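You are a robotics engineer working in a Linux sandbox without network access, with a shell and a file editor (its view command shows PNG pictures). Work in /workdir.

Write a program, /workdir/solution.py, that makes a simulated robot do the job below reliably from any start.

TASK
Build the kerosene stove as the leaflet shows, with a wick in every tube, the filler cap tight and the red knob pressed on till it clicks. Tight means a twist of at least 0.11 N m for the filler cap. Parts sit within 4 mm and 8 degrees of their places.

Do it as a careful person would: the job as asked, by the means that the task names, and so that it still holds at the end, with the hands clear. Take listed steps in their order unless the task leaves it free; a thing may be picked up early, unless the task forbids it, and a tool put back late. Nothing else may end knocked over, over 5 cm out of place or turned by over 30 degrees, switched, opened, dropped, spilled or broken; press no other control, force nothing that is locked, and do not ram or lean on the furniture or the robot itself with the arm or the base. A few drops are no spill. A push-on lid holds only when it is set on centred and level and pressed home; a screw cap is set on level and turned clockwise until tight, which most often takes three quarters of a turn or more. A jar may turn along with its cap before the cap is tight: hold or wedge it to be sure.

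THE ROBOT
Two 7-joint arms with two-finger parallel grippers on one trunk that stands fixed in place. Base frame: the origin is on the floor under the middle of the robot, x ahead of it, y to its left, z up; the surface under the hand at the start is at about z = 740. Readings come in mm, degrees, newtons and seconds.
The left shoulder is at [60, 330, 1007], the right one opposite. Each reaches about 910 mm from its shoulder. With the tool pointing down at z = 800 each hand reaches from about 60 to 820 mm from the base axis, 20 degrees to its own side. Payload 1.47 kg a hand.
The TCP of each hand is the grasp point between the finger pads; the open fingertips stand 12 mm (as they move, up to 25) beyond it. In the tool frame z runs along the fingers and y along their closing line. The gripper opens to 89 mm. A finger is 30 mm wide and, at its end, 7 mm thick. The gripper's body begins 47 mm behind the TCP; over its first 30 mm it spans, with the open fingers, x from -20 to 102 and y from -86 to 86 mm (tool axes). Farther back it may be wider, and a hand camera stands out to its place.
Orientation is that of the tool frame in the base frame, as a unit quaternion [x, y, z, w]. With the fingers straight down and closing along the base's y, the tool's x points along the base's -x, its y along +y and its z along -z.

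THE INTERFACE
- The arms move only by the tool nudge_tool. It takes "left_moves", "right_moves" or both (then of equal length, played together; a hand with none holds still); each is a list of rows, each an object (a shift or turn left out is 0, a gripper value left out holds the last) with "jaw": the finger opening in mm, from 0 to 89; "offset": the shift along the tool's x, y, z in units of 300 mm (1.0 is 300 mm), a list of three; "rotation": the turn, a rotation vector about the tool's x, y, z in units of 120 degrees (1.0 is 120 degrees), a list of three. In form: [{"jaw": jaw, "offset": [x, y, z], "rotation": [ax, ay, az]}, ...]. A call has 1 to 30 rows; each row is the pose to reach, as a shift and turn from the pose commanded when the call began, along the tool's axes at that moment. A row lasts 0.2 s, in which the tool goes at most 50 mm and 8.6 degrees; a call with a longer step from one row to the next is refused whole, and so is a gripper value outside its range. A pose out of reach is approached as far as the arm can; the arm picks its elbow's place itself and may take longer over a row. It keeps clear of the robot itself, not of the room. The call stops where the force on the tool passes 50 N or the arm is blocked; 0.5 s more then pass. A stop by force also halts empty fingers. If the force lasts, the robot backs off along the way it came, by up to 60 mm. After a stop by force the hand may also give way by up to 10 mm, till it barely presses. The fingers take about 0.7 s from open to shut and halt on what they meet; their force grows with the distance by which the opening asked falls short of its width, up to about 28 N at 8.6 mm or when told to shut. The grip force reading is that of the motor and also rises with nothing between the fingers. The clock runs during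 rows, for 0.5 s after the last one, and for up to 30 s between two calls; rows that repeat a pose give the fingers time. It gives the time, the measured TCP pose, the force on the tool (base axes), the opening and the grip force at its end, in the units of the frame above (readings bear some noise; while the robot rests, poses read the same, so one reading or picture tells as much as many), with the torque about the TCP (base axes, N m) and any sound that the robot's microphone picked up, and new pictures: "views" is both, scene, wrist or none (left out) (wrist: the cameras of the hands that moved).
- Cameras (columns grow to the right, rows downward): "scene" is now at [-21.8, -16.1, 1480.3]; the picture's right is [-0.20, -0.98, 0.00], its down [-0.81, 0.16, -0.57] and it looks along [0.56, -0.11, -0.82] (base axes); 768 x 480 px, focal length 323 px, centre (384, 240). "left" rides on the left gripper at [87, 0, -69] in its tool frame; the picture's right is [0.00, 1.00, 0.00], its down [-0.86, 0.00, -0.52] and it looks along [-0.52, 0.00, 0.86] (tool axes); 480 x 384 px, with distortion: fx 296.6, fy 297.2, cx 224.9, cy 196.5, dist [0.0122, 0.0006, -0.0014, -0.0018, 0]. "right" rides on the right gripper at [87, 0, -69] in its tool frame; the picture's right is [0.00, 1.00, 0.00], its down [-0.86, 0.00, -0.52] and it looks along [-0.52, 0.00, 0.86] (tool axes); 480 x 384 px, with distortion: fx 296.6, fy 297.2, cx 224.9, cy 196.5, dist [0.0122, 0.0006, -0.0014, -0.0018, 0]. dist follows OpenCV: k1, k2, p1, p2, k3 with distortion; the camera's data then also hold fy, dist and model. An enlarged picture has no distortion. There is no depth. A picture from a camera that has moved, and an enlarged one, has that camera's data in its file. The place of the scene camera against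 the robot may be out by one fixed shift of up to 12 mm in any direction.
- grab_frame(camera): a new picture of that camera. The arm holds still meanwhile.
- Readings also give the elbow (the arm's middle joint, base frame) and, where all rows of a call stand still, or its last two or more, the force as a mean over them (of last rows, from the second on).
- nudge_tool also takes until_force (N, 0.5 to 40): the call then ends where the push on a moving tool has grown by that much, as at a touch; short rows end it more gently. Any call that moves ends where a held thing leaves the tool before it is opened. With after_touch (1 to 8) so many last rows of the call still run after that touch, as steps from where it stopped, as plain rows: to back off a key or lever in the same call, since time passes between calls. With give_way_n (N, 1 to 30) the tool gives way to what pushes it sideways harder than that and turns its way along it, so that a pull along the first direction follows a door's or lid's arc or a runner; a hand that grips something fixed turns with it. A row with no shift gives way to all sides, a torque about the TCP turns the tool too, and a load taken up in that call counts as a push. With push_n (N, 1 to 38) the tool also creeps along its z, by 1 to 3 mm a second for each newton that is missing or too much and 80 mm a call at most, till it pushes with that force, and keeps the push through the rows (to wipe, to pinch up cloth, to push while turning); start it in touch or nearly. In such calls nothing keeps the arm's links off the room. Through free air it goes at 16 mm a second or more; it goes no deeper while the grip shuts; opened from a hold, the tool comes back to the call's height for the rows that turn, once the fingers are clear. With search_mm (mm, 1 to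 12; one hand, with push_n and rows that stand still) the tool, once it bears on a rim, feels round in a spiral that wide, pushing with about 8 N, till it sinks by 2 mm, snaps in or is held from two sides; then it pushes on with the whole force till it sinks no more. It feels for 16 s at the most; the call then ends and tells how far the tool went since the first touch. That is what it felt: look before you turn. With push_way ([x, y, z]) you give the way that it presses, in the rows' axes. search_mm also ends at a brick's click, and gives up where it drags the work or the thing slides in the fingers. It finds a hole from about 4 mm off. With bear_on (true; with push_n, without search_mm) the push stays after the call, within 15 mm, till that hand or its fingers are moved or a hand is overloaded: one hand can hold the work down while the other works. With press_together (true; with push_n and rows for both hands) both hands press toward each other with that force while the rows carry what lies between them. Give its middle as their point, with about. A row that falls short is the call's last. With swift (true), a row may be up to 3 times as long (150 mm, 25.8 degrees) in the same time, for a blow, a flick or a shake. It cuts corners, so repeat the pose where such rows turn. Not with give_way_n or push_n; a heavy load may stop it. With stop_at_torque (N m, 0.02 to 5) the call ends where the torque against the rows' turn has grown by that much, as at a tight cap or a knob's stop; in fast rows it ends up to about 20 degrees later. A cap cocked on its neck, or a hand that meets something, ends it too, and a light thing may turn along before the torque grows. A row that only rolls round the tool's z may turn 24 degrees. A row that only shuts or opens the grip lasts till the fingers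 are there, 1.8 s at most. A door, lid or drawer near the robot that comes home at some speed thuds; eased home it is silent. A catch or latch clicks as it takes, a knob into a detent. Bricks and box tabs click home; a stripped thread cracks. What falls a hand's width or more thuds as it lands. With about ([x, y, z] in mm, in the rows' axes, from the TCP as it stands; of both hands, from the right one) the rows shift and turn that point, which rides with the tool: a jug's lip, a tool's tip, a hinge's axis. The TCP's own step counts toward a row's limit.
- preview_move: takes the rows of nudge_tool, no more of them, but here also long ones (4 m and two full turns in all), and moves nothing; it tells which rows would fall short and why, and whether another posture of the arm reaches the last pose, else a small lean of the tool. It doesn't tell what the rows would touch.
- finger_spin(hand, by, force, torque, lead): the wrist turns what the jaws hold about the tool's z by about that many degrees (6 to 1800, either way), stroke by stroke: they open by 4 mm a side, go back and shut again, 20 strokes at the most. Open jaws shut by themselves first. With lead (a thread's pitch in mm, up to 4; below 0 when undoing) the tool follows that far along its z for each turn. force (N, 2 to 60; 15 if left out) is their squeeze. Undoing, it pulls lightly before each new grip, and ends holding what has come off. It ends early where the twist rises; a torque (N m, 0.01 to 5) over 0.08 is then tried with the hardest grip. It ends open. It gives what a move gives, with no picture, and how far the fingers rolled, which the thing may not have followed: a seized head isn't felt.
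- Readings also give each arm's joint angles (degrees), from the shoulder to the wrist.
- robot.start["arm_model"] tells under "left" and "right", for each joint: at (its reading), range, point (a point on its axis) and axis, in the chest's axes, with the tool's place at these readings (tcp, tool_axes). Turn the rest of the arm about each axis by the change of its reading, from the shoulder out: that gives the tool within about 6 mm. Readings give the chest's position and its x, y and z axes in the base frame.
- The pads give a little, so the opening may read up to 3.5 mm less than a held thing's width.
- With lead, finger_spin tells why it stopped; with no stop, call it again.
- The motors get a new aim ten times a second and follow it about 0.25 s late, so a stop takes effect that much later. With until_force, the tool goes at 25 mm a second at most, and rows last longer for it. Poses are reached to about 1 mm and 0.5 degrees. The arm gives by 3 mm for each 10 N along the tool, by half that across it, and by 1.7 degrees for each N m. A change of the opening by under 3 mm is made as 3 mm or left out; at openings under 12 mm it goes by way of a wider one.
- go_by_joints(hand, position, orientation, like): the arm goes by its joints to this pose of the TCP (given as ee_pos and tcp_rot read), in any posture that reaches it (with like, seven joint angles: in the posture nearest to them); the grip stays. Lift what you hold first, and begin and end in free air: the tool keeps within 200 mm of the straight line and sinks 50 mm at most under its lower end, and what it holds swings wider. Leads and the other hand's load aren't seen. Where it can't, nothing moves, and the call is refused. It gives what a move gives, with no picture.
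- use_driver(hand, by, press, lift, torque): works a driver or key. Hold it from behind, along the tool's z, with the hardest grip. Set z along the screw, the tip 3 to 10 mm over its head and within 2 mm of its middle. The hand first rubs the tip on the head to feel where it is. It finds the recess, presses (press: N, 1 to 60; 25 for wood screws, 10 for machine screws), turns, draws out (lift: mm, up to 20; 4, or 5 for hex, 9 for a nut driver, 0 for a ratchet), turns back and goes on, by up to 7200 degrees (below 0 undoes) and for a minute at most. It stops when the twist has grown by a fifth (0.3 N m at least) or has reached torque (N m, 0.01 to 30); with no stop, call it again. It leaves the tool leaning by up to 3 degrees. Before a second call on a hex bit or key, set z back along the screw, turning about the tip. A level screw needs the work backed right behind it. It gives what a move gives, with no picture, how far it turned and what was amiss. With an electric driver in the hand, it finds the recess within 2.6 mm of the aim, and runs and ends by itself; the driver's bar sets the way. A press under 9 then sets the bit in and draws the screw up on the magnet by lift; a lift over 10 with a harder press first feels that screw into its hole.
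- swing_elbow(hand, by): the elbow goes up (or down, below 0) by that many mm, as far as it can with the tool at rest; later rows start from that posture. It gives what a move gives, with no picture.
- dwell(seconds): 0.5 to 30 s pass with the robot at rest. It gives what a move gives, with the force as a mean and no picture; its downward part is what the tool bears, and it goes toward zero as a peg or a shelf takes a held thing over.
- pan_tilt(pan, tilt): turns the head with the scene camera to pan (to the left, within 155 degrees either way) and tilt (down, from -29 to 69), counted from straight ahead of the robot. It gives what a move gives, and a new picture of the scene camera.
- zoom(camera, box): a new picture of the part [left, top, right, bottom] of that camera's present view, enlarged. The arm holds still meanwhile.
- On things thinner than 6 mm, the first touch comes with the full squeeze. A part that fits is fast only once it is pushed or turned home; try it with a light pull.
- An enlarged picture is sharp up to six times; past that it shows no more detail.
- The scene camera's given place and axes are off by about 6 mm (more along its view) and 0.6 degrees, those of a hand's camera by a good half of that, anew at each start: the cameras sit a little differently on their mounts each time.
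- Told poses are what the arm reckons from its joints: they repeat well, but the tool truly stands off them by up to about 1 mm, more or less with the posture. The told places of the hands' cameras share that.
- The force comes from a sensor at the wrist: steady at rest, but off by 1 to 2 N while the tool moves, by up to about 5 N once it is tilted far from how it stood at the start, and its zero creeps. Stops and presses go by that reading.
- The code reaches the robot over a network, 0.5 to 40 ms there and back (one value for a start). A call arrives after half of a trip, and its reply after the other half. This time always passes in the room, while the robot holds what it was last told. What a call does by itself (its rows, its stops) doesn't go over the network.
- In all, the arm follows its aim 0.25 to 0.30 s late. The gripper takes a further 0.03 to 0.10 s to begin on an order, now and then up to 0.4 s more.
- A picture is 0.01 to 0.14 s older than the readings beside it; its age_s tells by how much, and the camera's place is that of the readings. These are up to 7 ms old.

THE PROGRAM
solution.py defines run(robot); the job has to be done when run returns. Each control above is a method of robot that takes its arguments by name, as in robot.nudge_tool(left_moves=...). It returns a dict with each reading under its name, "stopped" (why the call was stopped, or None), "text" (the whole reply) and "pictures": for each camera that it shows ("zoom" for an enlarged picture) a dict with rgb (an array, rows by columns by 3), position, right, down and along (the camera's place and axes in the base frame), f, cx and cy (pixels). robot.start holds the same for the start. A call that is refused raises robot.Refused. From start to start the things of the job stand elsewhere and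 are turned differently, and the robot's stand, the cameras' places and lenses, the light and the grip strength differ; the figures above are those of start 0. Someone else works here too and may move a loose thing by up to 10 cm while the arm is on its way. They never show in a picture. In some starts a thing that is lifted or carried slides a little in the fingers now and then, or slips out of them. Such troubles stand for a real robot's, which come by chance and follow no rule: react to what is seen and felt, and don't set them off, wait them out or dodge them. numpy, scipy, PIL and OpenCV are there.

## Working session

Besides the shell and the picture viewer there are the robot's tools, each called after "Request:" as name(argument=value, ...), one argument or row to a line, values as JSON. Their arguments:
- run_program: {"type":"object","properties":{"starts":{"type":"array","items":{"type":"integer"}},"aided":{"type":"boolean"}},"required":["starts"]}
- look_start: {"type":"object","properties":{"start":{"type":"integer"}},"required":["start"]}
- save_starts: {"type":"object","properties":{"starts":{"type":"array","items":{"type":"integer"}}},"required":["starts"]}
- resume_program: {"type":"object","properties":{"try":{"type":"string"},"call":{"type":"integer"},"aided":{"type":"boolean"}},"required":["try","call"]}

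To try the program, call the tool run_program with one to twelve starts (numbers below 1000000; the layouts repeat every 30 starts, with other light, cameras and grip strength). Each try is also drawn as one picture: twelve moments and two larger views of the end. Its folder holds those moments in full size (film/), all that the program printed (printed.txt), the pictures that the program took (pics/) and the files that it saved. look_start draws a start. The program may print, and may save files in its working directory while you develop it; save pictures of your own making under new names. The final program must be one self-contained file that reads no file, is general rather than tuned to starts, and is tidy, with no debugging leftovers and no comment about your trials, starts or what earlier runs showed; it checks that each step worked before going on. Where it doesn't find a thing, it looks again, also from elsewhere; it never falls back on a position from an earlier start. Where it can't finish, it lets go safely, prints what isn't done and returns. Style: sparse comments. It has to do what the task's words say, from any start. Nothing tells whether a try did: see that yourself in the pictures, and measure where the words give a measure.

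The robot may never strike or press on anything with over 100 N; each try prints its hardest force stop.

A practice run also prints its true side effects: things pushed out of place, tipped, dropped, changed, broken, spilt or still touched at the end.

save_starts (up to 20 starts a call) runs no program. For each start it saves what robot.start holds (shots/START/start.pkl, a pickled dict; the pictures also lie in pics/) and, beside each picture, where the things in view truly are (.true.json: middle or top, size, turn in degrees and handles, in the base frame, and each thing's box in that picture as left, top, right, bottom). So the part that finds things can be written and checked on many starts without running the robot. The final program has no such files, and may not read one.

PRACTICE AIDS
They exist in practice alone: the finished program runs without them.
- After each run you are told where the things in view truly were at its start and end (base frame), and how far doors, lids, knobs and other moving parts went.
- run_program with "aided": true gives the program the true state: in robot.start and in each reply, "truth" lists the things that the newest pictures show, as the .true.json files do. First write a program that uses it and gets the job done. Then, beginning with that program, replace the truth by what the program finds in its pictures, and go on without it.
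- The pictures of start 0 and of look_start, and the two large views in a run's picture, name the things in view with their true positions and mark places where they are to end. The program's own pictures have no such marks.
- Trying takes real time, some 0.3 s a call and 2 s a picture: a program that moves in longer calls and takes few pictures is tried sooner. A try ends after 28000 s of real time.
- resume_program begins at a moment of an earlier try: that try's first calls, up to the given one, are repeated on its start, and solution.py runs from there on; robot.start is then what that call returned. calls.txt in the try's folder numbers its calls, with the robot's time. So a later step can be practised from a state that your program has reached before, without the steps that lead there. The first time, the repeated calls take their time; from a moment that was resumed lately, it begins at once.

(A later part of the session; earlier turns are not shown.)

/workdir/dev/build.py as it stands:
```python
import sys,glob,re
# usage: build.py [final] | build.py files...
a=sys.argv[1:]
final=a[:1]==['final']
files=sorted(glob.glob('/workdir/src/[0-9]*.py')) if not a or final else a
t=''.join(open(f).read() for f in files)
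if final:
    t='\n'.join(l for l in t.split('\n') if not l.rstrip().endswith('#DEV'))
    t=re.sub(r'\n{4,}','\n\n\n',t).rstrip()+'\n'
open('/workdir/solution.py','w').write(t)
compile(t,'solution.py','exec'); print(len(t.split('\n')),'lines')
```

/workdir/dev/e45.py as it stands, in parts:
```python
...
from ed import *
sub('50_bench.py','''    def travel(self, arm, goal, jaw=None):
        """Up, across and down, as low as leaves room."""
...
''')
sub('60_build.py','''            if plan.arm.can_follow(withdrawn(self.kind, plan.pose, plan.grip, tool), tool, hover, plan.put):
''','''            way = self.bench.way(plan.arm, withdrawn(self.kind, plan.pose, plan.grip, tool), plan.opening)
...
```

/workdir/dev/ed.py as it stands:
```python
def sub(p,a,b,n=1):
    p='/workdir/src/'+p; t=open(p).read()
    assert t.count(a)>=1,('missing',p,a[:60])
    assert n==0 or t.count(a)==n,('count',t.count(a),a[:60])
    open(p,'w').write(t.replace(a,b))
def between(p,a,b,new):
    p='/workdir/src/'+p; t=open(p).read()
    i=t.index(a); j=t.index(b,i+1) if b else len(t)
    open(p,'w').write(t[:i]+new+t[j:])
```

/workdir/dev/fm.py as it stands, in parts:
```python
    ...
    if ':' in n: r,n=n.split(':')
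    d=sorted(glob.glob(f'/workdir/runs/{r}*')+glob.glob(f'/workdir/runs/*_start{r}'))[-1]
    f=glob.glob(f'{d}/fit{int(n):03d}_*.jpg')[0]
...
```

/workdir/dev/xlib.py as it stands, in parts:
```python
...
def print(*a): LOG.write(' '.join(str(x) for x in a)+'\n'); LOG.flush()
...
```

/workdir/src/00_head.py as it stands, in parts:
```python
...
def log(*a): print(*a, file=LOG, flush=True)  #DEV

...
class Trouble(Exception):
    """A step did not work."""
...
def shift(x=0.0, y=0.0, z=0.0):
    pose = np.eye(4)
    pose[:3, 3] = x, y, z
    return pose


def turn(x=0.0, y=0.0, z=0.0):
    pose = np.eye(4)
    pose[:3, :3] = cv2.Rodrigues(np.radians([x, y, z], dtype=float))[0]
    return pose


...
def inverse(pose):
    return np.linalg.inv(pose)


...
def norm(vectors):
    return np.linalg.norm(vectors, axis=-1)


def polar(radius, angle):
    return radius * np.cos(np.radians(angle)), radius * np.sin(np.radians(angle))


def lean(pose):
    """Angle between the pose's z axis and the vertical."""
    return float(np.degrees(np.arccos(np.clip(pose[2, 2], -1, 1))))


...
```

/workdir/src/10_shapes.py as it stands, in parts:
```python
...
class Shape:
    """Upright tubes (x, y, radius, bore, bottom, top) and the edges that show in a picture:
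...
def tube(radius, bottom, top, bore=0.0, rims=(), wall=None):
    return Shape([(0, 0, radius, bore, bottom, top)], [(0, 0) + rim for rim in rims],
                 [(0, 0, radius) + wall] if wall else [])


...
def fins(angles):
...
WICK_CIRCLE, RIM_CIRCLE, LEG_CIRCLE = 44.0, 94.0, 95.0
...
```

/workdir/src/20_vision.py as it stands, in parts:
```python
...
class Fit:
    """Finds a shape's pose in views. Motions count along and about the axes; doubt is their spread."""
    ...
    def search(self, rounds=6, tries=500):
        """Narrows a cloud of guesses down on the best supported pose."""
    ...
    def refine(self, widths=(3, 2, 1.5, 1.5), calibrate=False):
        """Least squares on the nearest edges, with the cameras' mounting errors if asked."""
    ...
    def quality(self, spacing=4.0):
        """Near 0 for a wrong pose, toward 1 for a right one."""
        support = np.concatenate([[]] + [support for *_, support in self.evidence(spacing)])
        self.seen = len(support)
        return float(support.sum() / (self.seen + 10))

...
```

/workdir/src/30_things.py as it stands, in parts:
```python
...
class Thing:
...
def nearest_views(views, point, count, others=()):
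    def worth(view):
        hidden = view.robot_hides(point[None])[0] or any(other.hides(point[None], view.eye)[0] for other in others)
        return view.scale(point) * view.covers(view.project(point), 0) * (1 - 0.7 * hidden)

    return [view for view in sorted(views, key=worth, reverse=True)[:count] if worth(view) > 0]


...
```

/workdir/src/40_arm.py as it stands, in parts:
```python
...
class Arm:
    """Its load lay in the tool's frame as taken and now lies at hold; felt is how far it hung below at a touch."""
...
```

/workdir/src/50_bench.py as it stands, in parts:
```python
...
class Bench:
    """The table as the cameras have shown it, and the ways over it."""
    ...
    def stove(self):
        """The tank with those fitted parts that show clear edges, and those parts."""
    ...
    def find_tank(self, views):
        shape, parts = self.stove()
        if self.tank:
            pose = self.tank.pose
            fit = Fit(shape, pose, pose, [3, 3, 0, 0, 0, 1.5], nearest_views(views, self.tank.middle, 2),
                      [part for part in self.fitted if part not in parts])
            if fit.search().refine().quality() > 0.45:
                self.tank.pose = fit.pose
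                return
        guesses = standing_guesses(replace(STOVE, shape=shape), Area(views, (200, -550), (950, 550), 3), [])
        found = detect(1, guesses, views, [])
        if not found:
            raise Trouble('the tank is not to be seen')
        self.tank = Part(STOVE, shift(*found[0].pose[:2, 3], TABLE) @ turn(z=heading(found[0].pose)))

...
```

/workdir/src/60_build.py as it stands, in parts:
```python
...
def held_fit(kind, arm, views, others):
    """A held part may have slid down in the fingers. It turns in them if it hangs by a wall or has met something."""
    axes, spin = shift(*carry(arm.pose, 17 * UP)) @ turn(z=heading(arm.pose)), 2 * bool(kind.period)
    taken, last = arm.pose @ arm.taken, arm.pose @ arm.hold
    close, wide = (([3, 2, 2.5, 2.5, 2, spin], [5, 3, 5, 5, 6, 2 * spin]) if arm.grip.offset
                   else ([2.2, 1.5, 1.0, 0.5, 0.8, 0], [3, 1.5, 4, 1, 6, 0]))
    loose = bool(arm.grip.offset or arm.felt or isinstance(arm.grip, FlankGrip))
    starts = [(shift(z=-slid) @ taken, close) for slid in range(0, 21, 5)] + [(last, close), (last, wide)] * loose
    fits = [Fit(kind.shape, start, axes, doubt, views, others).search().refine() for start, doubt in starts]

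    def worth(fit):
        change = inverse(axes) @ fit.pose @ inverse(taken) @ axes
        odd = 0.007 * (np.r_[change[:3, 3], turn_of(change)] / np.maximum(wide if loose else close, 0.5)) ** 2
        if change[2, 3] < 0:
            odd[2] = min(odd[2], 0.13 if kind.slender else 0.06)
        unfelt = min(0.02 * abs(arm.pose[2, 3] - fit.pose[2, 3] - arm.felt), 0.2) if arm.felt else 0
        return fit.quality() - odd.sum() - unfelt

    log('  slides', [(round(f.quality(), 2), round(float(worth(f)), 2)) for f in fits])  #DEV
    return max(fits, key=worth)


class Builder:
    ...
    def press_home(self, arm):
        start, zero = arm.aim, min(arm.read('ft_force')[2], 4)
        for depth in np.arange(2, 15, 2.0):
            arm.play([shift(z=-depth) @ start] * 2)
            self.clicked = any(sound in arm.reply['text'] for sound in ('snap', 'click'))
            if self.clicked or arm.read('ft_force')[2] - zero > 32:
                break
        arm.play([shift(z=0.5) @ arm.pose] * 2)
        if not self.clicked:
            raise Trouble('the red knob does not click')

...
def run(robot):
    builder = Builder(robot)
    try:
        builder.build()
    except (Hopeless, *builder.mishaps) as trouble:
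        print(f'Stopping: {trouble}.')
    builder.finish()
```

```bash
cd /workdir && python3 - <<'EOF'
import sys; sys.path.insert(0,'dev')
from ed import *
f='60_build.py'
sub(f,'''    """A held part may have slid down in the fingers. It turns in them if it hangs by a wall or has met something."""
''','''    """A held part may have slid down in the fingers. It turns in them if it hangs by a wall or has met something;
    otherwise a swing counts only where the views show it beyond doubt."""
''')
sub(f,'''    loose = bool(arm.grip.offset or arm.felt or isinstance(arm.grip, FlankGrip))
''','''    loose = bool(arm.grip.offset or arm.felt or isinstance(arm.grip, FlankGrip) or lean(inverse(taken) @ last) > 5)
''')
sub(f,'''    return max(fits, key=worth)

''','''    best = max(fits, key=worth)
    if best.quality() > 0.65:
        return best
    starts = [axes @ shift(z=-slid) @ turn(y=angle) @ inverse(axes) for slid in (0, 8, 16) for angle in (0, 9, -9)]
    swung = max((Fit(kind.shape, start @ taken, axes, [2.5, 1.5, 4, 0.5, 4, 0], views, others).search().refine()
                 for start in starts), key=Fit.quality)
    return swung if swung.quality() > max(0.7, best.quality() + 0.2) else best

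''')
sub(f,'np.arange(2, 15, 2.0)','np.arange(2, 27, 2.0)')
sub(f,'''    except (Hopeless, *builder.mishaps) as trouble:
''','''    except Exception as trouble:
        log(__import__('traceback').format_exc())  #DEV
''')
f='50_bench.py'
sub(f,'''        if self.tank:
            pose = self.tank.pose
            fit = Fit(shape, pose, pose, [3, 3, 0, 0, 0, 1.5], nearest_views(views, self.tank.middle, 2),
                      [part for part in self.fitted if part not in parts])
            if fit.search().refine().quality() > 0.45:
                self.tank.pose = fit.pose
                return
''','''        if self.tank:
            pose, others = self.tank.pose, [part for part in self.fitted if part not in parts]
            for least, cover in (0.45, []), (0.35, [Thing(COVER, pose)]):
                fit = Fit(shape, pose, pose, [3, 3, 0, 0, 0, 1.5], nearest_views(views, self.tank.middle, 2),
                          others + cover)
                log('  find tank', fit.search().refine().quality(), fit.seen)  #DEV
                if fit.search().refine().quality() > least:
                    self.tank.pose = fit.pose
                    return
''')
EOF
sed -n 135,196p src/10_shapes.py
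```

```text
WICK_HOLDER = tube(11.2, 0, 18.4, rims=[(11.2, 18.4), (11.2, 0)], wall=(1, 17))
LEG_PIN = tube(7, 0, 125) + tube(3.9, 125, 131.5, wall=(126, 131.5)) + tube(1.5, 131.5, 138, rims=[(1.5, 138)])
LEG = LEG_PIN + Shape(rims=[(0, 0, 6.8, 125), (0, 0, 7, 1)], walls=[(0, 0, 7, 2, 124)])
LEG_HOLDER = tube(13.2, 0, 30, rims=[(13.2, 30), (13.2, 0)], wall=(1, 29))
INNER, OUTER, SHIELD = sleeve(31.5, 85, 2.5, 4.5), sleeve(58, 100, 2.5, 4.5), sleeve(73.5, 115, 2.3)
SPREADER = tube(35, 8, 10.4, rims=[(35, 10.4)]) + tube(26, 0, 8) + tube(8.8, 10.4, 25, 0, [(8.6, 25)], (12, 24))
RING = (tube(107.6, 0, 2.3, 65.9, [(107.6, 2), (66.1, 0)]) + tube(69.4, 2.3, 15.2, 65.7, [(69.4, 15.2), (65.7, 15.2)])
        + Shape(rims=[polar(LEG_CIRCLE, a) + (5, 2) for a in (0, 120, 240)]) + fins((60, 180, 300)))


def sheet(lines):
    """Lines (across, up, across, up) on the leaflet, which leans back from its foot."""
    return Shape(lines=[carry(turn(y=30), [[0, a, b], [0, c, d]]) for a, b, c, d in lines])


LEAFLET = sheet([(-210, up, 210, up) for up in (1, 95, 183, 270, 300)] + [(y, 0, y, 300) for y in (-210, 210)]
                + [(101, 8, 101, 270), (0, 95, 0, 270), (-101, 95, -101, 270), (-52, 8, -52, 95)])
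LEAFLET_BULK = (sheet([(-212, up, 212, up) for up in range(0, 306, 8)])
                + Shape(lines=[([x, y, 0], [x, y, min(x, 300 - x) * 1.73]) for y in (-212, 212)
                               for x in range(10, 300, 10)]))


LINK_RADIUS = 65.0


def fingertip(width):
    """How far the fingertips stand beyond the TCP."""
    return np.sqrt(55 ** 2 - (width / 2 - 10) ** 2) - 30.7


@functools.lru_cache(maxsize=256)
def hand_boxes(width):
    """The hand as boxes in the tool frame: their middles and half sizes."""
    tip, inner = fingertip(width), width / 2
    knuckle = 56 + width / 3
    finger = [(15.7, inner, inner + 6.5, tip - 40, tip), (8, inner, inner + 13, tip - 45, tip - 7),
              (12, inner, inner + 22, tip - 53, tip - 38), (19, 0, knuckle - 14, tip - 64, tip - 48),
              (19, 0, knuckle, tip - 95, tip - 58)]
    boxes = [(-x, x, side * y0, side * y1, z0, z1) for x, y0, y1, z0, z1 in finger for side in (1, -1)]
    boxes += [(-37, 37, -52, 52, -170, -56), (-57, -30, -25, 25, -125, -78), (72, 111, -15, 15, -104, -61),
              (30, 95, -10, 10, -135, -90), (-52, 52, -52, 52, -300, -150)]
    bounds = np.array(boxes, float).reshape(-1, 3, 2)
    return bounds.mean(2), np.abs(bounds[..., 1] - bounds[..., 0]) / 2


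def hand_distance(pose, width, points):
    middle, half = hand_boxes(round(width))
    local = carry(inverse(pose), points)
    local = local[(local > (middle - half).min(0) - 25).all(1) & (local < (middle + half).max(0) + 25).all(1)]
    outside = np.abs(local[:, None] - middle) - half
    return (norm(np.maximum(outside, 0)) + np.minimum(outside.max(2), 0)).min(initial=25)


def hand_hides(pose, width, points, eye):
    middle, half = hand_boxes(round(width))
    local, eye = carry(inverse(pose), points), carry(inverse(pose), eye)
    apart = (np.abs(eye - middle) > half + 12).any(1)
    middle, half = middle[apart], half[apart] + 0.5
    ray = (eye - local + 1e-9)[:, None]
    near, far = np.sort([(middle - half - local[:, None]) / ray, (middle + half - local[:, None]) / ray], 0)
    return (np.minimum(far.min(2), 1) - np.maximum(near.max(2), 0) > 0.01).any(1)
```

```bash
cd /workdir && python3 - <<'EOF'
import sys; sys.path.insert(0,'dev')
from ed import *
sub('10_shapes.py','''        + Shape(rims=[polar(LEG_CIRCLE, a) + (5, 2) for a in (0, 120, 240)]) + fins((60, 180, 300)))
''','''        + Shape(rims=[polar(LEG_CIRCLE, a) + (5, 2) for a in (0, 120, 240)]) + fins((60, 180, 300)))
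# Stands in for a dropped part that lies on top of the stove.
COVER = tube(125, 165, 215, rims=[(125, 215)])
''')
sub('50_bench.py','''                          others + cover)
                log('  find tank', fit.search().refine().quality(), fit.seen)  #DEV
                if fit.search().refine().quality() > least:
''','''                          others + cover).search().refine()
                log('  find tank', fit.quality(), fit.seen)  #DEV
                if fit.quality() > least:
''')
EOF
cat > dev/p_drop3.py <<'EOF'

_dice = [None]
_play = Arm.play
_dropped = {}
_bench = []
_init = Bench.__init__
def _init2(self, robot):
    _init(self, robot); _bench.append(self)
Bench.__init__ = _init2
CHANCE = {'inner sleeve': 0.3, 'flame spreader': 0.3, 'outer sleeve': 0.3, 'heat shield': 0.3, 'pot ring': 1.0}
def _faulty(self, poses, jaw=None, **options):
    part = self.load
    if _dice[0] is None:
        _dice[0] = np.random.default_rng(int(self.robot.start['pictures']['scene']['rgb'].sum()) % 100000)
    if part is not None and part.kind.name in CHANCE and not options and jaw is None and len(poses) > 3:
        name = part.kind.name
        if name not in _dropped:
            _dropped[name] = _dice[0].uniform(8, 70) if _dice[0].random() < CHANCE[name] else -1
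        near = [i for i, p in enumerate(poses) if norm((p @ self.hold)[:2, 3] - _bench[0].tank.pose[:2, 3]) < _dropped[name]]
        if near:
            k = near[0]; _dropped[name] = -2
            _play(self, poses[:max(k - 3, 0)])
            rows = self.rows(poses[max(k - 3, 0):k + 1] + [poses[k]] * 2); width = self.width
            for r in rows[min(2, len(rows) - 1):]: r['jaw'] = max(width + 8, 14)
            self.reply = self.robot.nudge_tool(**{f'{self.name}_moves': rows}); self.aim = self.pose
            log('#### dropped', name, (self.pose @ self.hold)[:3, 3], 'tank', _bench[0].tank.pose[:2, 3]); print('#### dropped', name)
            self.load, part.pose = None, self.pose @ self.hold
            raise Trouble('dropped on purpose')
    return _play(self, poses, jaw, **options)
Arm.play = _faulty
EOF
python3 dev/build.py
```

```text
2431 lines
```

Request:
run_program(
  starts=[246,239],
)

```text
start 246: the program ran to its end; ended at 1000 s after 636 calls; force stops 0; side effects: none; picture: runs/045_start246/film.png
truly, at the start (base frame, mm): stove tank middle [473.0, -38.0, 790.0], turned 83.0 degrees; wick middle [295.0, 355.0, 776.0], turned -90.0 degrees; wick middle [295.0, 315.0, 776.0], turned -90.0 degrees; wick middle [295.0, 275.0, 776.0], turned -90.0 degrees; wick middle [295.0, 235.0, 776.0], turned -90.0 degrees; wick middle [295.0, 195.0, 776.0], turned -90.0 degrees; wick middle [337.0, 355.0, 776.0], turned -90.0 degrees; wick middle [337.0, 315.0, 776.0], turned -90.0 degrees; wick middle [337.0, 275.0, 776.0], turned -90.0 degrees; wick middle [337.0, 235.0, 776.0], turned -90.0 degrees; wick middle [337.0, 195.0, 776.0], turned -90.0 degrees; inner sleeve middle [670.0, -224.0, 782.0], turned -69.0 degrees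; outer sleeve middle [305.0, -404.0, 799.0], turned 28.0 degrees; heat shield middle [544.0, -420.0, 806.0], turned 148.0 degrees; flame spreader middle [463.0, -240.0, 762.0], turned -90.0 degrees; stove leg middle [300.0, -230.0, 818.0], turned -90.0 degrees
truly, at the end (base frame, mm): stove tank middle [472.0, -36.0, 790.0], turned 83.0 degrees; wick middle [428.0, -31.0, 838.0], turned -153.0 degrees; wick middle [440.0, -6.0, 838.0], turned -106.0 degrees; wick middle [464.0, 7.0, 838.0], turned -122.0 degrees; wick middle [490.0, 5.0, 838.0], turned -107.0 degrees; wick middle [510.0, -15.0, 838.0], turned -96.0 degrees; wick middle [433.0, -57.0, 838.0], turned -142.0 degrees; wick middle [454.0, -76.0, 838.0], turned -132.0 degrees; wick middle [480.0, -79.0, 838.0], turned -122.0 degrees; wick middle [504.0, -66.0, 838.0], turned -112.0 degrees; wick middle [516.0, -41.0, 838.0], turned -120.0 degrees; inner sleeve middle [472.0, -37.0, 853.0], turned -41.0 degrees; outer sleeve middle [473.0, -36.0, 853.0], turned 72.0 degrees; heat shield middle [471.0, -37.0, 852.0], turned -164.0 degrees; flame spreader middle [472.0, -37.0, 901.0], turned -67.0 degrees; stove leg middle [377.0, -25.0, 864.0], turned -67.0 degrees
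The stove is built.

start 239: the program ran to its end; ended at 1275 s after 787 calls; force stops 0; side effects: none; picture: runs/045_start239/film.png
truly, at the start (base frame, mm): stove tank middle [515.0, -40.0, 790.0], turned -90.0 degrees; wick middle [345.0, 355.0, 776.0], turned -90.0 degrees; wick middle [345.0, 315.0, 776.0], turned -90.0 degrees; wick middle [345.0, 275.0, 776.0], turned -90.0 degrees; wick middle [345.0, 235.0, 776.0], turned -90.0 degrees; wick middle [345.0, 195.0, 776.0], turned -90.0 degrees; wick middle [387.0, 355.0, 776.0], turned -90.0 degrees; wick middle [387.0, 315.0, 776.0], turned -90.0 degrees; wick middle [387.0, 275.0, 776.0], turned -90.0 degrees; wick middle [387.0, 235.0, 776.0], turned -90.0 degrees; wick middle [387.0, 195.0, 776.0], turned -90.0 degrees; inner sleeve middle [708.0, -163.0, 782.0], turned 126.0 degrees; outer sleeve middle [344.0, -443.0, 797.0], turned -90.0 degrees; heat shield middle [649.0, -417.0, 804.0], turned 145.0 degrees; flame spreader middle [513.0, -240.0, 762.0], turned -90.0 degrees; stove leg middle [350.0, -230.0, 818.0], turned -90.0 degrees
truly, at the end (base frame, mm): stove tank middle [516.0, -40.0, 790.0], turned -90.0 degrees; wick middle [472.0, -40.0, 838.0], turned -1.0 degrees; wick middle [480.0, -65.0, 838.0], turned -130.0 degrees; wick middle [503.0, -82.0, 838.0], turned -119.0 degrees; wick middle [530.0, -82.0, 838.0], turned -115.0 degrees; wick middle [552.0, -66.0, 838.0], turned -104.0 degrees; wick middle [481.0, -14.0, 838.0], turned -130.0 degrees; wick middle [503.0, 2.0, 838.0], turned -125.0 degrees; wick middle [530.0, 2.0, 838.0], turned -115.0 degrees; wick middle [552.0, -14.0, 838.0], turned -110.0 degrees; wick middle [560.0, -39.0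, 838.0], turned -105.0 degrees; inner sleeve middle [516.0, -40.0, 853.0], turned 142.0 degrees; outer sleeve middle [515.0, -40.0, 853.0], turned -39.0 degrees; heat shield middle [515.0, -41.0, 852.0], turned -176.0 degrees; flame spreader middle [516.0, -40.0, 901.0], turned -69.0 degrees; stove leg middle [468.0, 42.0, 864.0], turned -69.0 degrees
Trying again: the wick slipped out of the fingers.
Trying again: the wick does not go onto its seat.
The stove is built.
```

```bash
cd /workdir && awk '/TROUBLE the wick slipped/,/TROUBLE the wick does not go/' runs/045_start239/log.txt | grep -v "preview\|  way\|tank q\|play\|settle\|elbow\|^wick \[" | cut -c1-210 | head -70
```

```text
TROUBLE the wick slipped out of the fingers 
==== wick go 1 t 656 cpu 82
  find tank 0.6958658648925593 1297
  find tank 0.6985822131906443 1297
noted bench mem ['VmHWM:\t  340616 kB\n']
   examined wick q 0.52 [424.01 130.33 754.02]
   wick [424.01 130.33 754.02] lean 90.0 axis [-0.46  0.89  0.  ]
plan wick cost 68.4 right slant 30 60 wind 244 112 open 26 level 45 stopover False cpu 101
  fit84 refit q 0.70 [('r', 124, 0.73)] at [435.77 106.3  754.01] d [-0.39 -0.81 -0.01] rot [-0. -0. -0.] lean 90.0 sd [0.47 0.48 0.19 0.1  0.1 ]
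spin cost 28.3 rise 19.0 spin 290
  slides [(0.77, 0.77), (0.75, 0.74), (0.5, 0.47), (0.36, 0.24), (0.43, 0.3), (0.77, 0.77), (0.78, 0.78)]
  fit87 held q 0.78 [('r', 53, 0.75), ('s', 75, 0.81)] at [471.44 -39.07 854.3 ] d [-0.24  0.35 -1.87] rot [-0.2 -0.9  0. ] lean 1.1 sd [0.22 0.14 0.56 0.2  0.21]
lowered to 26.0 peck 0 off [-0.14  0.15]
  slides [(0.75, 0.67), (0.75, 0.63), (0.48, 0.24), (0.39, 0.07), (0.46, 0.12), (0.77, 0.68), (0.77, 0.68)]
  fit90 held q 0.77 [('r', 54, 0.74), ('s', 75, 0.8)] at [471.83 -38.16 855.68] d [ 0.09 -0.07 -0.17] rot [-0.1  0.  -0. ] lean 0.4 sd [0.21 0.14 0.47 0.19 0.21]
lowered to 26.0 peck 0 off [0.33 0.23]
  slides [(0.7, 0.65), (0.7, 0.59), (0.47, 0.23), (0.28, -0.04), (0.38, 0.05), (0.73, 0.64), (0.73, 0.64)]
  fit93 held q 0.70 [('r', 58, 0.63), ('s', 76, 0.76)] at [471.5  -37.85 857.61] d [-0.31  0.09  1.46] rot [0.1 0.4 0. ] lean 0.5 sd [0.21 0.14 0.46 0.21 0.21]
lowered to 23.9 peck 0 off [-0.81 -0.06]
  slides [(0.73, 0.6), (0.7, 0.51), (0.53, 0.31), (0.4, 0.08), (0.45, 0.12), (0.73, 0.6), (0.75, 0.58)]
  fit96 held q 0.73 [('r', 61, 0.71), ('s', 75, 0.75)] at [471.29 -38.88 856.2 ] d [-0.05 -0.2   0.12] rot [ 0.1 -0.2 -0. ] lean 0.3 sd [0.2  0.14 0.46 0.2  0.2 ]
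TROUBLE the wick does not go onto its seat 
```

```bash
cd /workdir && python3 dev/build.py src/*.py dev/p_drop3.py
```

```text
2461 lines
```

Request:
run_program(
  starts=[120,121,122,123,124,125,126,127],
)

```text
start 120: the program ran to its end; ended at 1117 s after 703 calls; force stops 0; side effects: none; picture: runs/046_start120/film.png
truly, at the start (base frame, mm): stove tank middle [442.0, -39.0, 790.0], turned 176.0 degrees; wick middle [304.0, 354.0, 776.0], turned -91.0 degrees; wick middle [303.0, 314.0, 776.0], turned -91.0 degrees; wick middle [302.0, 274.0, 776.0], turned -91.0 degrees; wick middle [301.0, 234.0, 776.0], turned -91.0 degrees; wick middle [300.0, 194.0, 776.0], turned -91.0 degrees; wick middle [346.0, 353.0, 776.0], turned -91.0 degrees; wick middle [345.0, 313.0, 776.0], turned -91.0 degrees; wick middle [344.0, 273.0, 776.0], turned -91.0 degrees; wick middle [343.0, 233.0, 776.0], turned -91.0 degrees; wick middle [342.0, 193.0, 776.0], turned -91.0 degrees; inner sleeve middle [347.0, -324.0, 791.0], turned 99.0 degrees; outer sleeve middle [325.0, -488.0, 796.0], turned 131.0 degrees; heat shield middle [594.0, -418.0, 806.0], turned -14.0 degrees; flame spreader middle [481.0, -260.0, 762.0], turned 93.0 degrees; stove leg middle [318.0, -239.0, 818.0], turned -87.0 degrees
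truly, at the end (base frame, mm): stove tank middle [442.0, -40.0, 790.0], turned 175.0 degrees; wick middle [465.0, -78.0, 838.0], turned -116.0 degrees; wick middle [401.0, -22.0, 838.0], turned -141.0 degrees; wick middle [419.0, -2.0, 838.0], turned -131.0 degrees; wick middle [445.0, 4.0, 838.0], turned -126.0 degrees; wick middle [471.0, -6.0, 838.0], turned -106.0 degrees; wick middle [485.0, -29.0, 838.0], turned -106.0 degrees; inner sleeve middle [442.0, -39.0, 853.0], turned 134.0 degrees; outer sleeve middle [441.0, -40.0, 853.0], turned -163.0 degrees; heat shield middle [442.0, -39.0, 852.0], turned 38.0 degrees; flame spreader middle [442.0, -39.0, 901.0], turned 119.0 degrees; stove leg middle [363.0, 14.0, 864.0], turned -52.0 degrees; stove leg middle [434.0, -134.0, 864.0], turned -91.0 degrees; pot ring middle [442.0, -38.0, 933.0], turned 176.0 degrees; filler cap middle [357.0, -80.0, 810.0], turned -1.0 degrees; wick knob middle [449.0, 54.0, 817.0], turned 22.0 degrees
#### dropped pot ring
Trying again: dropped on purpose.
The stove is built.

start 121: the program ran to its end; ended at 1160 s after 730 calls; force stops 0; side effects: none; picture: runs/046_start121/film.png
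truly, at the start (base frame, mm): stove tank middle [476.0, 62.0, 790.0], turned -81.0 degrees; wick middle [295.0, 455.0, 776.0], turned -90.0 degrees; wick middle [295.0, 415.0, 776.0], turned -90.0 degrees; wick middle [295.0, 375.0, 776.0], turned -90.0 degrees; wick middle [295.0, 335.0, 776.0], turned -90.0 degrees; wick middle [295.0, 295.0, 776.0], turned -90.0 degrees; wick middle [337.0, 455.0, 776.0], turned -90.0 degrees; wick middle [337.0, 415.0, 776.0], turned -90.0 degrees; wick middle [337.0, 375.0, 776.0], turned -90.0 degrees; wick middle [337.0, 335.0, 776.0], turned -90.0 degrees; wick middle [337.0, 295.0, 776.0], turned -90.0 degrees; inner sleeve middle [754.0, -73.0, 782.0], turned 17.0 degrees; outer sleeve middle [298.0, -350.0, 797.0], turned 171.0 degrees; heat shield middle [493.0, -308.0, 806.0], turned 175.0 degrees; flame spreader middle [463.0, -140.0, 762.0], turned -90.0 degrees; stove leg middle [300.0, -130.0, 818.0], turned -90.0 degrees
truly, at the end (base frame, mm): stove tank middle [476.0, 62.0, 790.0], turned -81.0 degrees; wick middle [432.0, 55.0, 838.0], turned -156.0 degrees; wick middle [445.0, 31.0, 838.0], turned -21.0 degrees; wick middle [470.0, 19.0, 838.0], turned -141.0 degrees; wick middle [496.0, 23.0, 838.0], turned -173.0 degrees; wick middle [515.0, 42.0, 838.0], turned -125.0 degrees; wick middle [436.0, 82.0, 838.0], turned -145.0 degrees; wick middle [456.0, 101.0, 838.0], turned -136.0 degrees; wick middle [483.0, 106.0, 838.0], turned -130.0 degrees; wick middle [507.0, 93.0, 838.0], turned -121.0 degrees; wick middle [520.0, 70.0, 838.0], turned -113.0 degrees; inner sleeve middle [995.0, -342.0, 771.0], turned 144.0 degrees; outer sleeve middle [298.0, -350.0, 797.0], turned 171.0 degrees; heat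 shield middle [493.0, -308.0, 806.0], turned 175.0 degrees; flame spreader middle [463.0, -140.0, 762.0], turned -90.0 degrees; stove leg middle [300.0, -130.0, 818.0], turned -90.0 degrees
#### dropped inner sleeve
Trying again: dropped on purpose.
Trying again: no inner sleeve is to be seen.
Stopping: the inner sleeve is nowhere to be seen.
Not done: 1 x inner sleeve, 1 x flame spreader, 1 x outer sleeve, 1 x heat shield, 3 x leg, 1 x pot ring.

start 122: the program ran to its end; ended at 1081 s after 687 calls; force stops 0; side effects: none; picture: runs/046_start122/film.png
truly, at the start (base frame, mm): stove tank middle [528.0, 72.0, 790.0], turned -96.0 degrees; wick middle [345.0, 455.0, 776.0], turned -90.0 degrees; wick middle [345.0, 415.0, 776.0], turned -90.0 degrees; wick middle [345.0, 375.0, 776.0], turned -90.0 degrees; wick middle [345.0, 335.0, 776.0], turned -90.0 degrees; wick middle [345.0, 295.0, 776.0], turned -90.0 degrees; wick middle [387.0, 455.0, 776.0], turned -90.0 degrees; wick middle [387.0, 415.0, 776.0], turned -90.0 degrees; wick middle [387.0, 375.0, 776.0], turned -90.0 degrees; wick middle [387.0, 335.0, 776.0], turned -90.0 degrees; wick middle [387.0, 295.0, 776.0], turned -90.0 degrees; inner sleeve middle [646.0, -159.0, 791.0], turned -35.0 degrees; outer sleeve middle [415.0, -332.0, 799.0], turned -58.0 degrees; heat shield middle [627.0, -355.0, 804.0], turned 20.0 degrees; flame spreader middle [526.0, -144.0, 762.0], turned -98.0 degrees; stove leg middle [367.0, -110.0, 818.0], turned -98.0 degrees
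truly, at the end (base frame, mm): stove tank middle [529.0, 71.0, 790.0], turned -96.0 degrees; wick middle [486.0, 76.0, 838.0], turned -152.0 degrees; wick middle [496.0, 100.0, 838.0], turned -136.0 degrees; wick middle [520.0, 114.0, 838.0], turned -125.0 degrees; wick middle [547.0, 111.0, 838.0], turned -116.0 degrees; wick middle [567.0, 93.0, 838.0], turned -106.0 degrees; wick middle [491.0, 48.0, 838.0], turned -145.0 degrees; wick middle [511.0, 30.0, 838.0], turned -135.0 degrees; wick middle [538.0, 28.0, 838.0], turned -131.0 degrees; wick middle [562.0, 41.0, 838.0], turned -126.0 degrees; wick middle [573.0, 66.0, 838.0], turned -111.0 degrees; inner sleeve middle [1062.0, -15.0, 771.0], turned 179.0 degrees; outer sleeve middle [415.0, -332.0, 799.0], turned -58.0 degrees; heat shield middle [627.0, -355.0, 804.0], turned 20.0 degrees; flame spreader middle [526.0, -144.0, 762.0], turned -98.0 degrees; stove leg middle [366.0, -110.0, 818.0], turned -98.0 degrees
#### dropped inner sleeve
Trying again: dropped on purpose.
Trying again: no inner sleeve is to be seen.
Stopping: the inner sleeve is nowhere to be seen.
Not done: 1 x inner sleeve, 1 x flame spreader, 1 x outer sleeve, 1 x heat shield, 3 x leg, 1 x pot ring.

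start 123: the program ran to its end; ended at 1672 s after 1017 calls; force stops 0; side effects: none; picture: runs/046_start123/film.png
truly, at the start (base frame, mm): stove tank middle [485.0, 11.0, 790.0], turned -91.0 degrees; wick middle [302.0, 401.0, 776.0], turned -91.0 degrees; wick middle [301.0, 361.0, 776.0], turned -91.0 degrees; wick middle [300.0, 321.0, 776.0], turned -91.0 degrees; wick middle [299.0, 281.0, 776.0], turned -91.0 degrees; wick middle [298.0, 241.0, 776.0], turned -91.0 degrees; wick middle [344.0, 400.0, 776.0], turned -91.0 degrees; wick middle [343.0, 360.0, 776.0], turned -91.0 degrees; wick middle [342.0, 320.0, 776.0], turned -91.0 degrees; wick middle [341.0, 280.0, 776.0], turned -91.0 degrees; wick middle [340.0, 240.0, 776.0], turned -91.0 degrees; inner sleeve middle [608.0, -214.0, 788.0], turned 5.0 degrees; outer sleeve middle [378.0, -423.0, 799.0], turned -106.0 degrees; heat shield middle [555.0, -401.0, 804.0], turned -171.0 degrees; flame spreader middle [450.0, -228.0, 762.0], turned 137.0 degrees; stove leg middle [289.0, -176.0, 818.0], turned -93.0 degrees
truly, at the end (base frame, mm): stove tank middle [485.0, 10.0, 790.0], turned -91.0 degrees; wick middle [441.0, 11.0, 838.0], turned -153.0 degrees; wick middle [451.0, 37.0, 838.0], turned -152.0 degrees; wick middle [473.0, 52.0, 838.0], turned -122.0 degrees; wick middle [500.0, 52.0, 838.0], turned -113.0 degrees; wick middle [522.0, 36.0, 838.0], turned -103.0 degrees; wick middle [449.0, -14.0, 838.0], turned -154.0 degrees; wick middle [471.0, -31.0, 838.0], turned -138.0 degrees; wick middle [498.0, -32.0, 838.0], turned -128.0 degrees; wick middle [521.0, -16.0, 838.0], turned -123.0 degrees; wick middle [530.0, 9.0, 838.0], turned -133.0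 degrees; inner sleeve middle [485.0, 10.0, 853.0], turned -51.0 degrees; outer sleeve middle [485.0, 10.0, 853.0], turned -56.0 degrees; heat shield middle [492.0, -249.0, 823.0], turned 162.0 degrees; flame spreader middle [485.0, 11.0, 901.0], turned 139.0 degrees; stove leg middle [289.0, -176.0, 818.0], turned -93.0 degrees
Trying again: the wick slipped out of the fingers.
#### dropped inner sleeve
Trying again: dropped on purpose.
#### dropped flame spreader
Trying again: dropped on purpose.
#### dropped heat shield
Trying again: dropped on purpose.
Trying again: no heat shield is to be seen.
Stopping: the heat shield is nowhere to be seen.
Not done: 1 x heat shield, 3 x leg, 1 x pot ring.

start 124: the program ran to its end; ended at 1388 s after 896 calls; force stops 0; side effects: none; picture: runs/046_start124/film.png
truly, at the start (base frame, mm): stove tank middle [549.0, -61.0, 790.0], turned -91.0 degrees; wick middle [395.0, 355.0, 776.0], turned -90.0 degrees; wick middle [395.0, 315.0, 776.0], turned -90.0 degrees; wick middle [395.0, 275.0, 776.0], turned -90.0 degrees; wick middle [395.0, 235.0, 776.0], turned -90.0 degrees; wick middle [395.0, 195.0, 776.0], turned -90.0 degrees; wick middle [437.0, 355.0, 776.0], turned -90.0 degrees; wick middle [437.0, 315.0, 776.0], turned -90.0 degrees; wick middle [437.0, 275.0, 776.0], turned -90.0 degrees; wick middle [437.0, 235.0, 776.0], turned -90.0 degrees; wick middle [437.0, 195.0, 776.0], turned -90.0 degrees; inner sleeve middle [470.0, -314.0, 791.0], turned 162.0 degrees; outer sleeve middle [421.0, -488.0, 797.0], turned -137.0 degrees; heat shield middle [644.0, -413.0, 806.0], turned 175.0 degrees; flame spreader middle [563.0, -240.0, 762.0], turned -90.0 degrees; stove leg middle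 [400.0, -230.0, 818.0], turned -90.0 degrees
truly, at the end (base frame, mm): stove tank middle [549.0, -61.0, 790.0], turned -91.0 degrees; wick middle [505.0, -60.0, 838.0], turned -140.0 degrees; wick middle [515.0, -34.0, 838.0], turned -126.0 degrees; wick middle [537.0, -19.0, 838.0], turned -115.0 degrees; wick middle [564.0, -20.0, 838.0], turned -111.0 degrees; wick middle [586.0, -37.0, 838.0], turned -101.0 degrees; wick middle [513.0, -86.0, 838.0], turned -141.0 degrees; wick middle [535.0, -104.0, 838.0], turned -131.0 degrees; wick middle [562.0, -104.0, 838.0], turned -118.0 degrees; wick middle [584.0, -88.0, 838.0], turned -116.0 degrees; wick middle [593.0, -63.0, 838.0], turned -106.0 degrees; inner sleeve middle [550.0, -61.0, 853.0], turned -173.0 degrees; outer sleeve middle [550.0, -62.0, 853.0], turned -78.0 degrees; heat shield middle [549.0, -60.0, 852.0], turned -141.0 degrees; flame spreader middle [550.0, -61.0, 901.0], turned -77.0 degrees; stove leg middle [500.0, -143.0, 864.0], turned -91.0 degrees
Trying again: the filler cap is not where it was.
Trying again: the wick slipped out of the fingers.
#### dropped inner sleeve
Trying again: dropped on purpose.
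Trying again: the flame spreader slipped out of the fingers.
Trying again: the pot ring slipped out of the fingers.
The stove is built.

start 125: the program ran to its end; ended at 1546 s after 971 calls; force stops 0; side effects: none; picture: runs/046_start125/film.png
truly, at the start (base frame, mm): stove tank middle [520.0, -51.0, 790.0], turned -93.0 degrees; wick middle [387.0, 350.0, 776.0], turned -89.0 degrees; wick middle [388.0, 310.0, 776.0], turned -89.0 degrees; wick middle [389.0, 270.0, 776.0], turned -89.0 degrees; wick middle [390.0, 230.0, 776.0], turned -89.0 degrees; wick middle [390.0, 190.0, 776.0], turned -89.0 degrees; wick middle [429.0, 351.0, 776.0], turned -89.0 degrees; wick middle [430.0, 311.0, 776.0], turned -89.0 degrees; wick middle [431.0, 271.0, 776.0], turned -89.0 degrees; wick middle [432.0, 231.0, 776.0], turned -89.0 degrees; wick middle [432.0, 191.0, 776.0], turned -89.0 degrees; inner sleeve middle [795.0, -73.0, 782.0], turned -179.0 degrees; outer sleeve middle [402.0, -456.0, 797.0], turned 95.0 degrees; heat shield middle [655.0, -431.0, 806.0], turned 6.0 degrees; flame spreader middle [563.0, -240.0, 762.0], turned -90.0 degrees; stove leg middle [400.0, -230.0, 818.0], turned -90.0 degrees
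truly, at the end (base frame, mm): stove tank middle [520.0, -51.0, 790.0], turned -93.0 degrees; wick middle [477.0, -49.0, 838.0], turned -132.0 degrees; wick middle [486.0, -23.0, 838.0], turned -122.0 degrees; wick middle [509.0, -8.0, 838.0], turned -117.0 degrees; wick middle [536.0, -10.0, 838.0], turned -107.0 degrees; wick middle [557.0, -28.0, 838.0], turned -102.0 degrees; wick middle [483.0, -75.0, 838.0], turned -136.0 degrees; wick middle [504.0, -92.0, 838.0], turned -132.0 degrees; wick middle [532.0, -94.0, 838.0], turned -122.0 degrees; wick middle [554.0, -79.0, 838.0], turned -112.0 degrees; wick middle [564.0, -53.0, 838.0], turned -104.0 degrees; inner sleeve middle [521.0, -51.0, 853.0], turned 41.0 degrees; outer sleeve middle [521.0, -50.0, 853.0], turned 143.0 degrees; heat shield middle [520.0, -52.0, 852.0], turned 54.0 degrees; flame spreader middle [522.0, -51.0, 901.0], turned -68.0 degrees; stove leg middle [469.0, -131.0, 864.0], turned -88.0 degrees
#### dropped inner sleeve
Trying again: dropped on purpose.
#### dropped pot ring
Trying again: dropped on purpose.
Trying again: no pot ring is to be seen.
Stopping: the pot ring is nowhere to be seen.
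Not done: 1 x pot ring.

start 126: the program ran to its end; ended at 1486 s after 962 calls; force stops 0; side effects: none; picture: runs/046_start126/film.png
truly, at the start (base frame, mm): stove tank middle [473.0, -38.0, 790.0], turned 83.0 degrees; wick middle [295.0, 355.0, 776.0], turned -90.0 degrees; wick middle [295.0, 315.0, 776.0], turned -90.0 degrees; wick middle [295.0, 275.0, 776.0], turned -90.0 degrees; wick middle [295.0, 235.0, 776.0], turned -90.0 degrees; wick middle [295.0, 195.0, 776.0], turned -90.0 degrees; wick middle [337.0, 355.0, 776.0], turned -90.0 degrees; wick middle [337.0, 315.0, 776.0], turned -90.0 degrees; wick middle [337.0, 275.0, 776.0], turned -90.0 degrees; wick middle [337.0, 235.0, 776.0], turned -90.0 degrees; wick middle [337.0, 195.0, 776.0], turned -90.0 degrees; inner sleeve middle [670.0, -224.0, 782.0], turned -69.0 degrees; outer sleeve middle [305.0, -404.0, 799.0], turned 28.0 degrees; heat shield middle [544.0, -420.0, 806.0], turned 148.0 degrees; flame spreader middle [463.0, -240.0, 762.0], turned -90.0 degrees; stove leg middle [300.0, -230.0, 818.0], turned -90.0 degrees
truly, at the end (base frame, mm): stove tank middle [473.0, -37.0, 790.0], turned 83.0 degrees; wick middle [491.0, 4.0, 838.0], turned -107.0 degrees; wick middle [455.0, -76.0, 838.0], turned -132.0 degrees; wick middle [481.0, -80.0, 838.0], turned -123.0 degrees; inner sleeve middle [473.0, -36.0, 853.0], turned -47.0 degrees; outer sleeve middle [473.0, -36.0, 853.0], turned 87.0 degrees; heat shield middle [472.0, -37.0, 852.0], turned -170.0 degrees; flame spreader middle [474.0, -37.0, 901.0], turned -68.0 degrees; stove leg middle [379.0, -24.0, 864.0], turned -68.0 degrees; stove leg middle [510.0, -124.0, 864.0], turned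 -98.0 degrees; stove leg middle [532.0, 41.0, 866.0], turned -75.0 degrees; pot ring middle [556.0, 49.0, 843.0], turned 156.0 degrees; filler cap middle [436.0, 50.0, 810.0], turned -76.0 degrees; wick knob middle [566.0, -48.0, 817.0], turned -25.0 degrees; burner board middle [435.0, -335.0, 759.0], turned -90.0 degrees; wick board middle [435.0, 255.0, 753.0], turned -90.0 degrees
#### dropped inner sleeve
Trying again: dropped on purpose.
#### dropped pot ring
Trying again: dropped on purpose.
Trying again: no pot ring is to be seen.
Stopping: the pot ring is nowhere to be seen.
Not done: 1 x pot ring.

start 127: the program ran to its end; ended at 1398 s after 859 calls; force stops 0; side effects: none; picture: runs/046_start127/film.png
truly, at the start (base frame, mm): stove tank middle [499.0, 51.0, 790.0], turned 7.0 degrees; wick middle [281.0, 459.0, 776.0], turned -90.0 degrees; wick middle [281.0, 419.0, 776.0], turned -90.0 degrees; wick middle [281.0, 379.0, 776.0], turned -90.0 degrees; wick middle [281.0, 339.0, 776.0], turned -90.0 degrees; wick middle [281.0, 299.0, 776.0], turned -90.0 degrees; wick middle [323.0, 459.0, 776.0], turned -90.0 degrees; wick middle [323.0, 419.0, 776.0], turned -90.0 degrees; wick middle [323.0, 379.0, 776.0], turned -90.0 degrees; wick middle [323.0, 339.0, 776.0], turned -90.0 degrees; wick middle [323.0, 299.0, 776.0], turned -90.0 degrees; inner sleeve middle [560.0, -140.0, 791.0], turned -90.0 degrees; outer sleeve middle [301.0, -226.0, 799.0], turned 111.0 degrees; heat shield middle [537.0, -300.0, 806.0], turned -54.0 degrees; flame spreader middle [463.0, -140.0, 762.0], turned -90.0 degrees; stove leg middle [300.0, -130.0, 818.0], turned -90.0 degrees
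truly, at the end (base frame, mm): stove tank middle [500.0, 51.0, 790.0], turned 7.0 degrees; wick middle [456.0, 59.0, 838.0], turned -153.0 degrees; wick middle [469.0, 83.0, 838.0], turned -155.0 degrees; wick middle [495.0, 95.0, 838.0], turned -134.0 degrees; wick middle [521.0, 90.0, 838.0], turned -118.0 degrees; wick middle [530.0, 19.0, 838.0], turned -64.0 degrees; wick middle [459.0, 32.0, 838.0], turned -153.0 degrees; wick middle [478.0, 12.0, 838.0], turned -145.0 degrees; wick middle [505.0, 7.0, 838.0], turned -133.0 degrees; wick middle [539.0, 70.0, 838.0], turned -123.0 degrees; wick middle [542.0, 42.0, 838.0], turned -116.0 degrees; inner sleeve middle [499.0, 52.0, 853.0], turned -68.0 degrees; outer sleeve middle [434.0, -106.0, 839.0], turned 134.0 degrees; heat shield middle [537.0, -300.0, 806.0], turned -54.0 degrees; flame spreader middle [500.0, 52.0, 901.0], turned -73.0 degrees; stove leg middle [300.0, -130.0, 818.0], turned -90.0 degrees
Trying again: the wick slipped out of the fingers.
#### dropped outer sleeve
Trying again: dropped on purpose.
Trying again: no outer sleeve is to be seen.
Stopping: the outer sleeve is nowhere to be seen.
Not done: 1 x outer sleeve, 1 x heat shield, 3 x leg, 1 x pot ring.
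```

```bash
cd /workdir && cat > dev/lastscene.py <<'EOF'
import sys,glob,cv2,numpy as np
ims=[]
for r in sys.argv[1:]:
    d=sorted(glob.glob(f'/workdir/runs/{r}*'))[-1]
    im=cv2.imread(sorted(glob.glob(d+'/film/*.png'))[-1]); h,w=im.shape[:2]
    im=cv2.resize(im[int(.12*h):int(.8*h),int(.1*w):int(.85*w)],(640,360),interpolation=cv2.INTER_CUBIC)
    im=((im/255)**.8*255).astype(np.uint8); cv2.putText(im,d[-3:],(4,18),0,0.6,(0,255,255),2); ims.append(im)
ims+=[np.zeros_like(ims[0])]*(-len(ims)%2)
cv2.imwrite('/workdir/view/a.jpg',np.vstack([np.hstack(ims[i:i+2]) for i in range(0,len(ims),2)]),[cv2.IMWRITE_JPEG_QUALITY,88])
EOF
python3 dev/lastscene.py 046_start123 046_start125 046_start126 046_start127; for r in 120 123 125 126 127; do echo "## $r"; grep -a "#### dropped\|find tank\|examined\|lean.*axis" runs/046_start$r/log.txt | awk '/####/,0' | cut -c1-130 | head -14; done
```

```text
## 120
#### dropped pot ring [442.75 -15.41 974.35] tank [441.28 -39.66]
  find tank 0.4780114762513669 620
  find tank 0.480883042801136 618
   examined pot ring q 0.76 [444.07  -4.11 944.63]
   pot ring [444.07  -4.11 944.63] lean 11.9 axis [-0.02 -0.2   0.98]
## 123
#### dropped inner sleeve [505.07 -30.35 900.54] tank [484.4   10.93]
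  find tank 0.7054828655632212 1382
  find tank 0.7023465636895658 1383
   examined inner sleeve q 0.11 [ 281.83 -278.71  795.19]
   examined inner sleeve q 0.20 [ 296.64 -170.95  771.3 ]
   examined inner sleeve q 0.63 [707.37 -25.92 771.34]
   inner sleeve [707.37 -25.92 771.34] lean 90.0 axis [-0.54  0.84  0.  ]
#### dropped flame spreader [480.07 -14.29 930.41] tank [483.3   10.69]
  find tank 0.6872166938663482 999
  find tank 0.7041197824657068 1093
   examined flame spreader q 0.73 [ 501.89 -153.39  761.39]
   flame spreader [ 501.89 -153.39  761.39] lean 0.1 axis [0. 0. 1.]
#### dropped heat shield [486.88 -13.62 931.8 ] tank [483.94  10.91]
  find tank 0.7414672494851274 561
## 125
#### dropped inner sleeve [565.15 -55.86 900.45] tank [519.73 -51.04]
  find tank 0.6582222584368563 1271
  find tank 0.6560879708849372 1275
   examined inner sleeve q 0.18 [781.55  63.42 808.76]
   examined inner sleeve q 0.65 [676.89 -52.48 771.39]
   inner sleeve [676.89 -52.48 771.39] lean 90.0 axis [ 1.   -0.06  0.  ]
#### dropped pot ring [527.4  -27.   974.82] tank [521.27 -51.43]
  find tank 0.6398692977550133 713
  find tank 0.6466344627635118 716
  find tank 0.6349565508176706 711
  find tank 0.6460402243619254 712
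  find tank 0.6545580670882898 713
  find tank 0.6431027651010248 713
  find tank 0.6452681760154464 713
## 126
#### dropped inner sleeve [490.89 -53.69 901.58] tank [473.57 -35.29]
  find tank 0.695846930118931 1159
  find tank 0.6941342534333751 1176
   examined inner sleeve q 0.60 [ 537.4  -165.3   775.21]
   inner sleeve [ 537.4  -165.3   775.21] lean 83.9 axis [-0.82 -0.56  0.11]
#### dropped pot ring [472.19 -12.01 974.49] tank [473.02 -36.26]
  find tank 0.7987888284506128 568
  find tank 0.7842396211245396 529
  find tank 0.7855042469006177 527
  find tank 0.7839691771996935 529
  find tank 0.7866750263520706 528
  find tank 0.7896583584870872 527
  find tank 0.783311493188516 529
  find tank 0.7887310249746495 529
## 127
#### dropped outer sleeve [471.73  10.99 933.23] tank [499.7   49.62]
  find tank 0.6141171931238028 810
  find tank 0.6106298565301229 813
  find tank 0.6267585364618787 827
  find tank 0.6318792720978665 826
  find tank 0.6303569196097321 826
  find tank 0.6341214752577546 828
  find tank 0.6308075289096974 825
  find tank 0.6294369636917861 826
```

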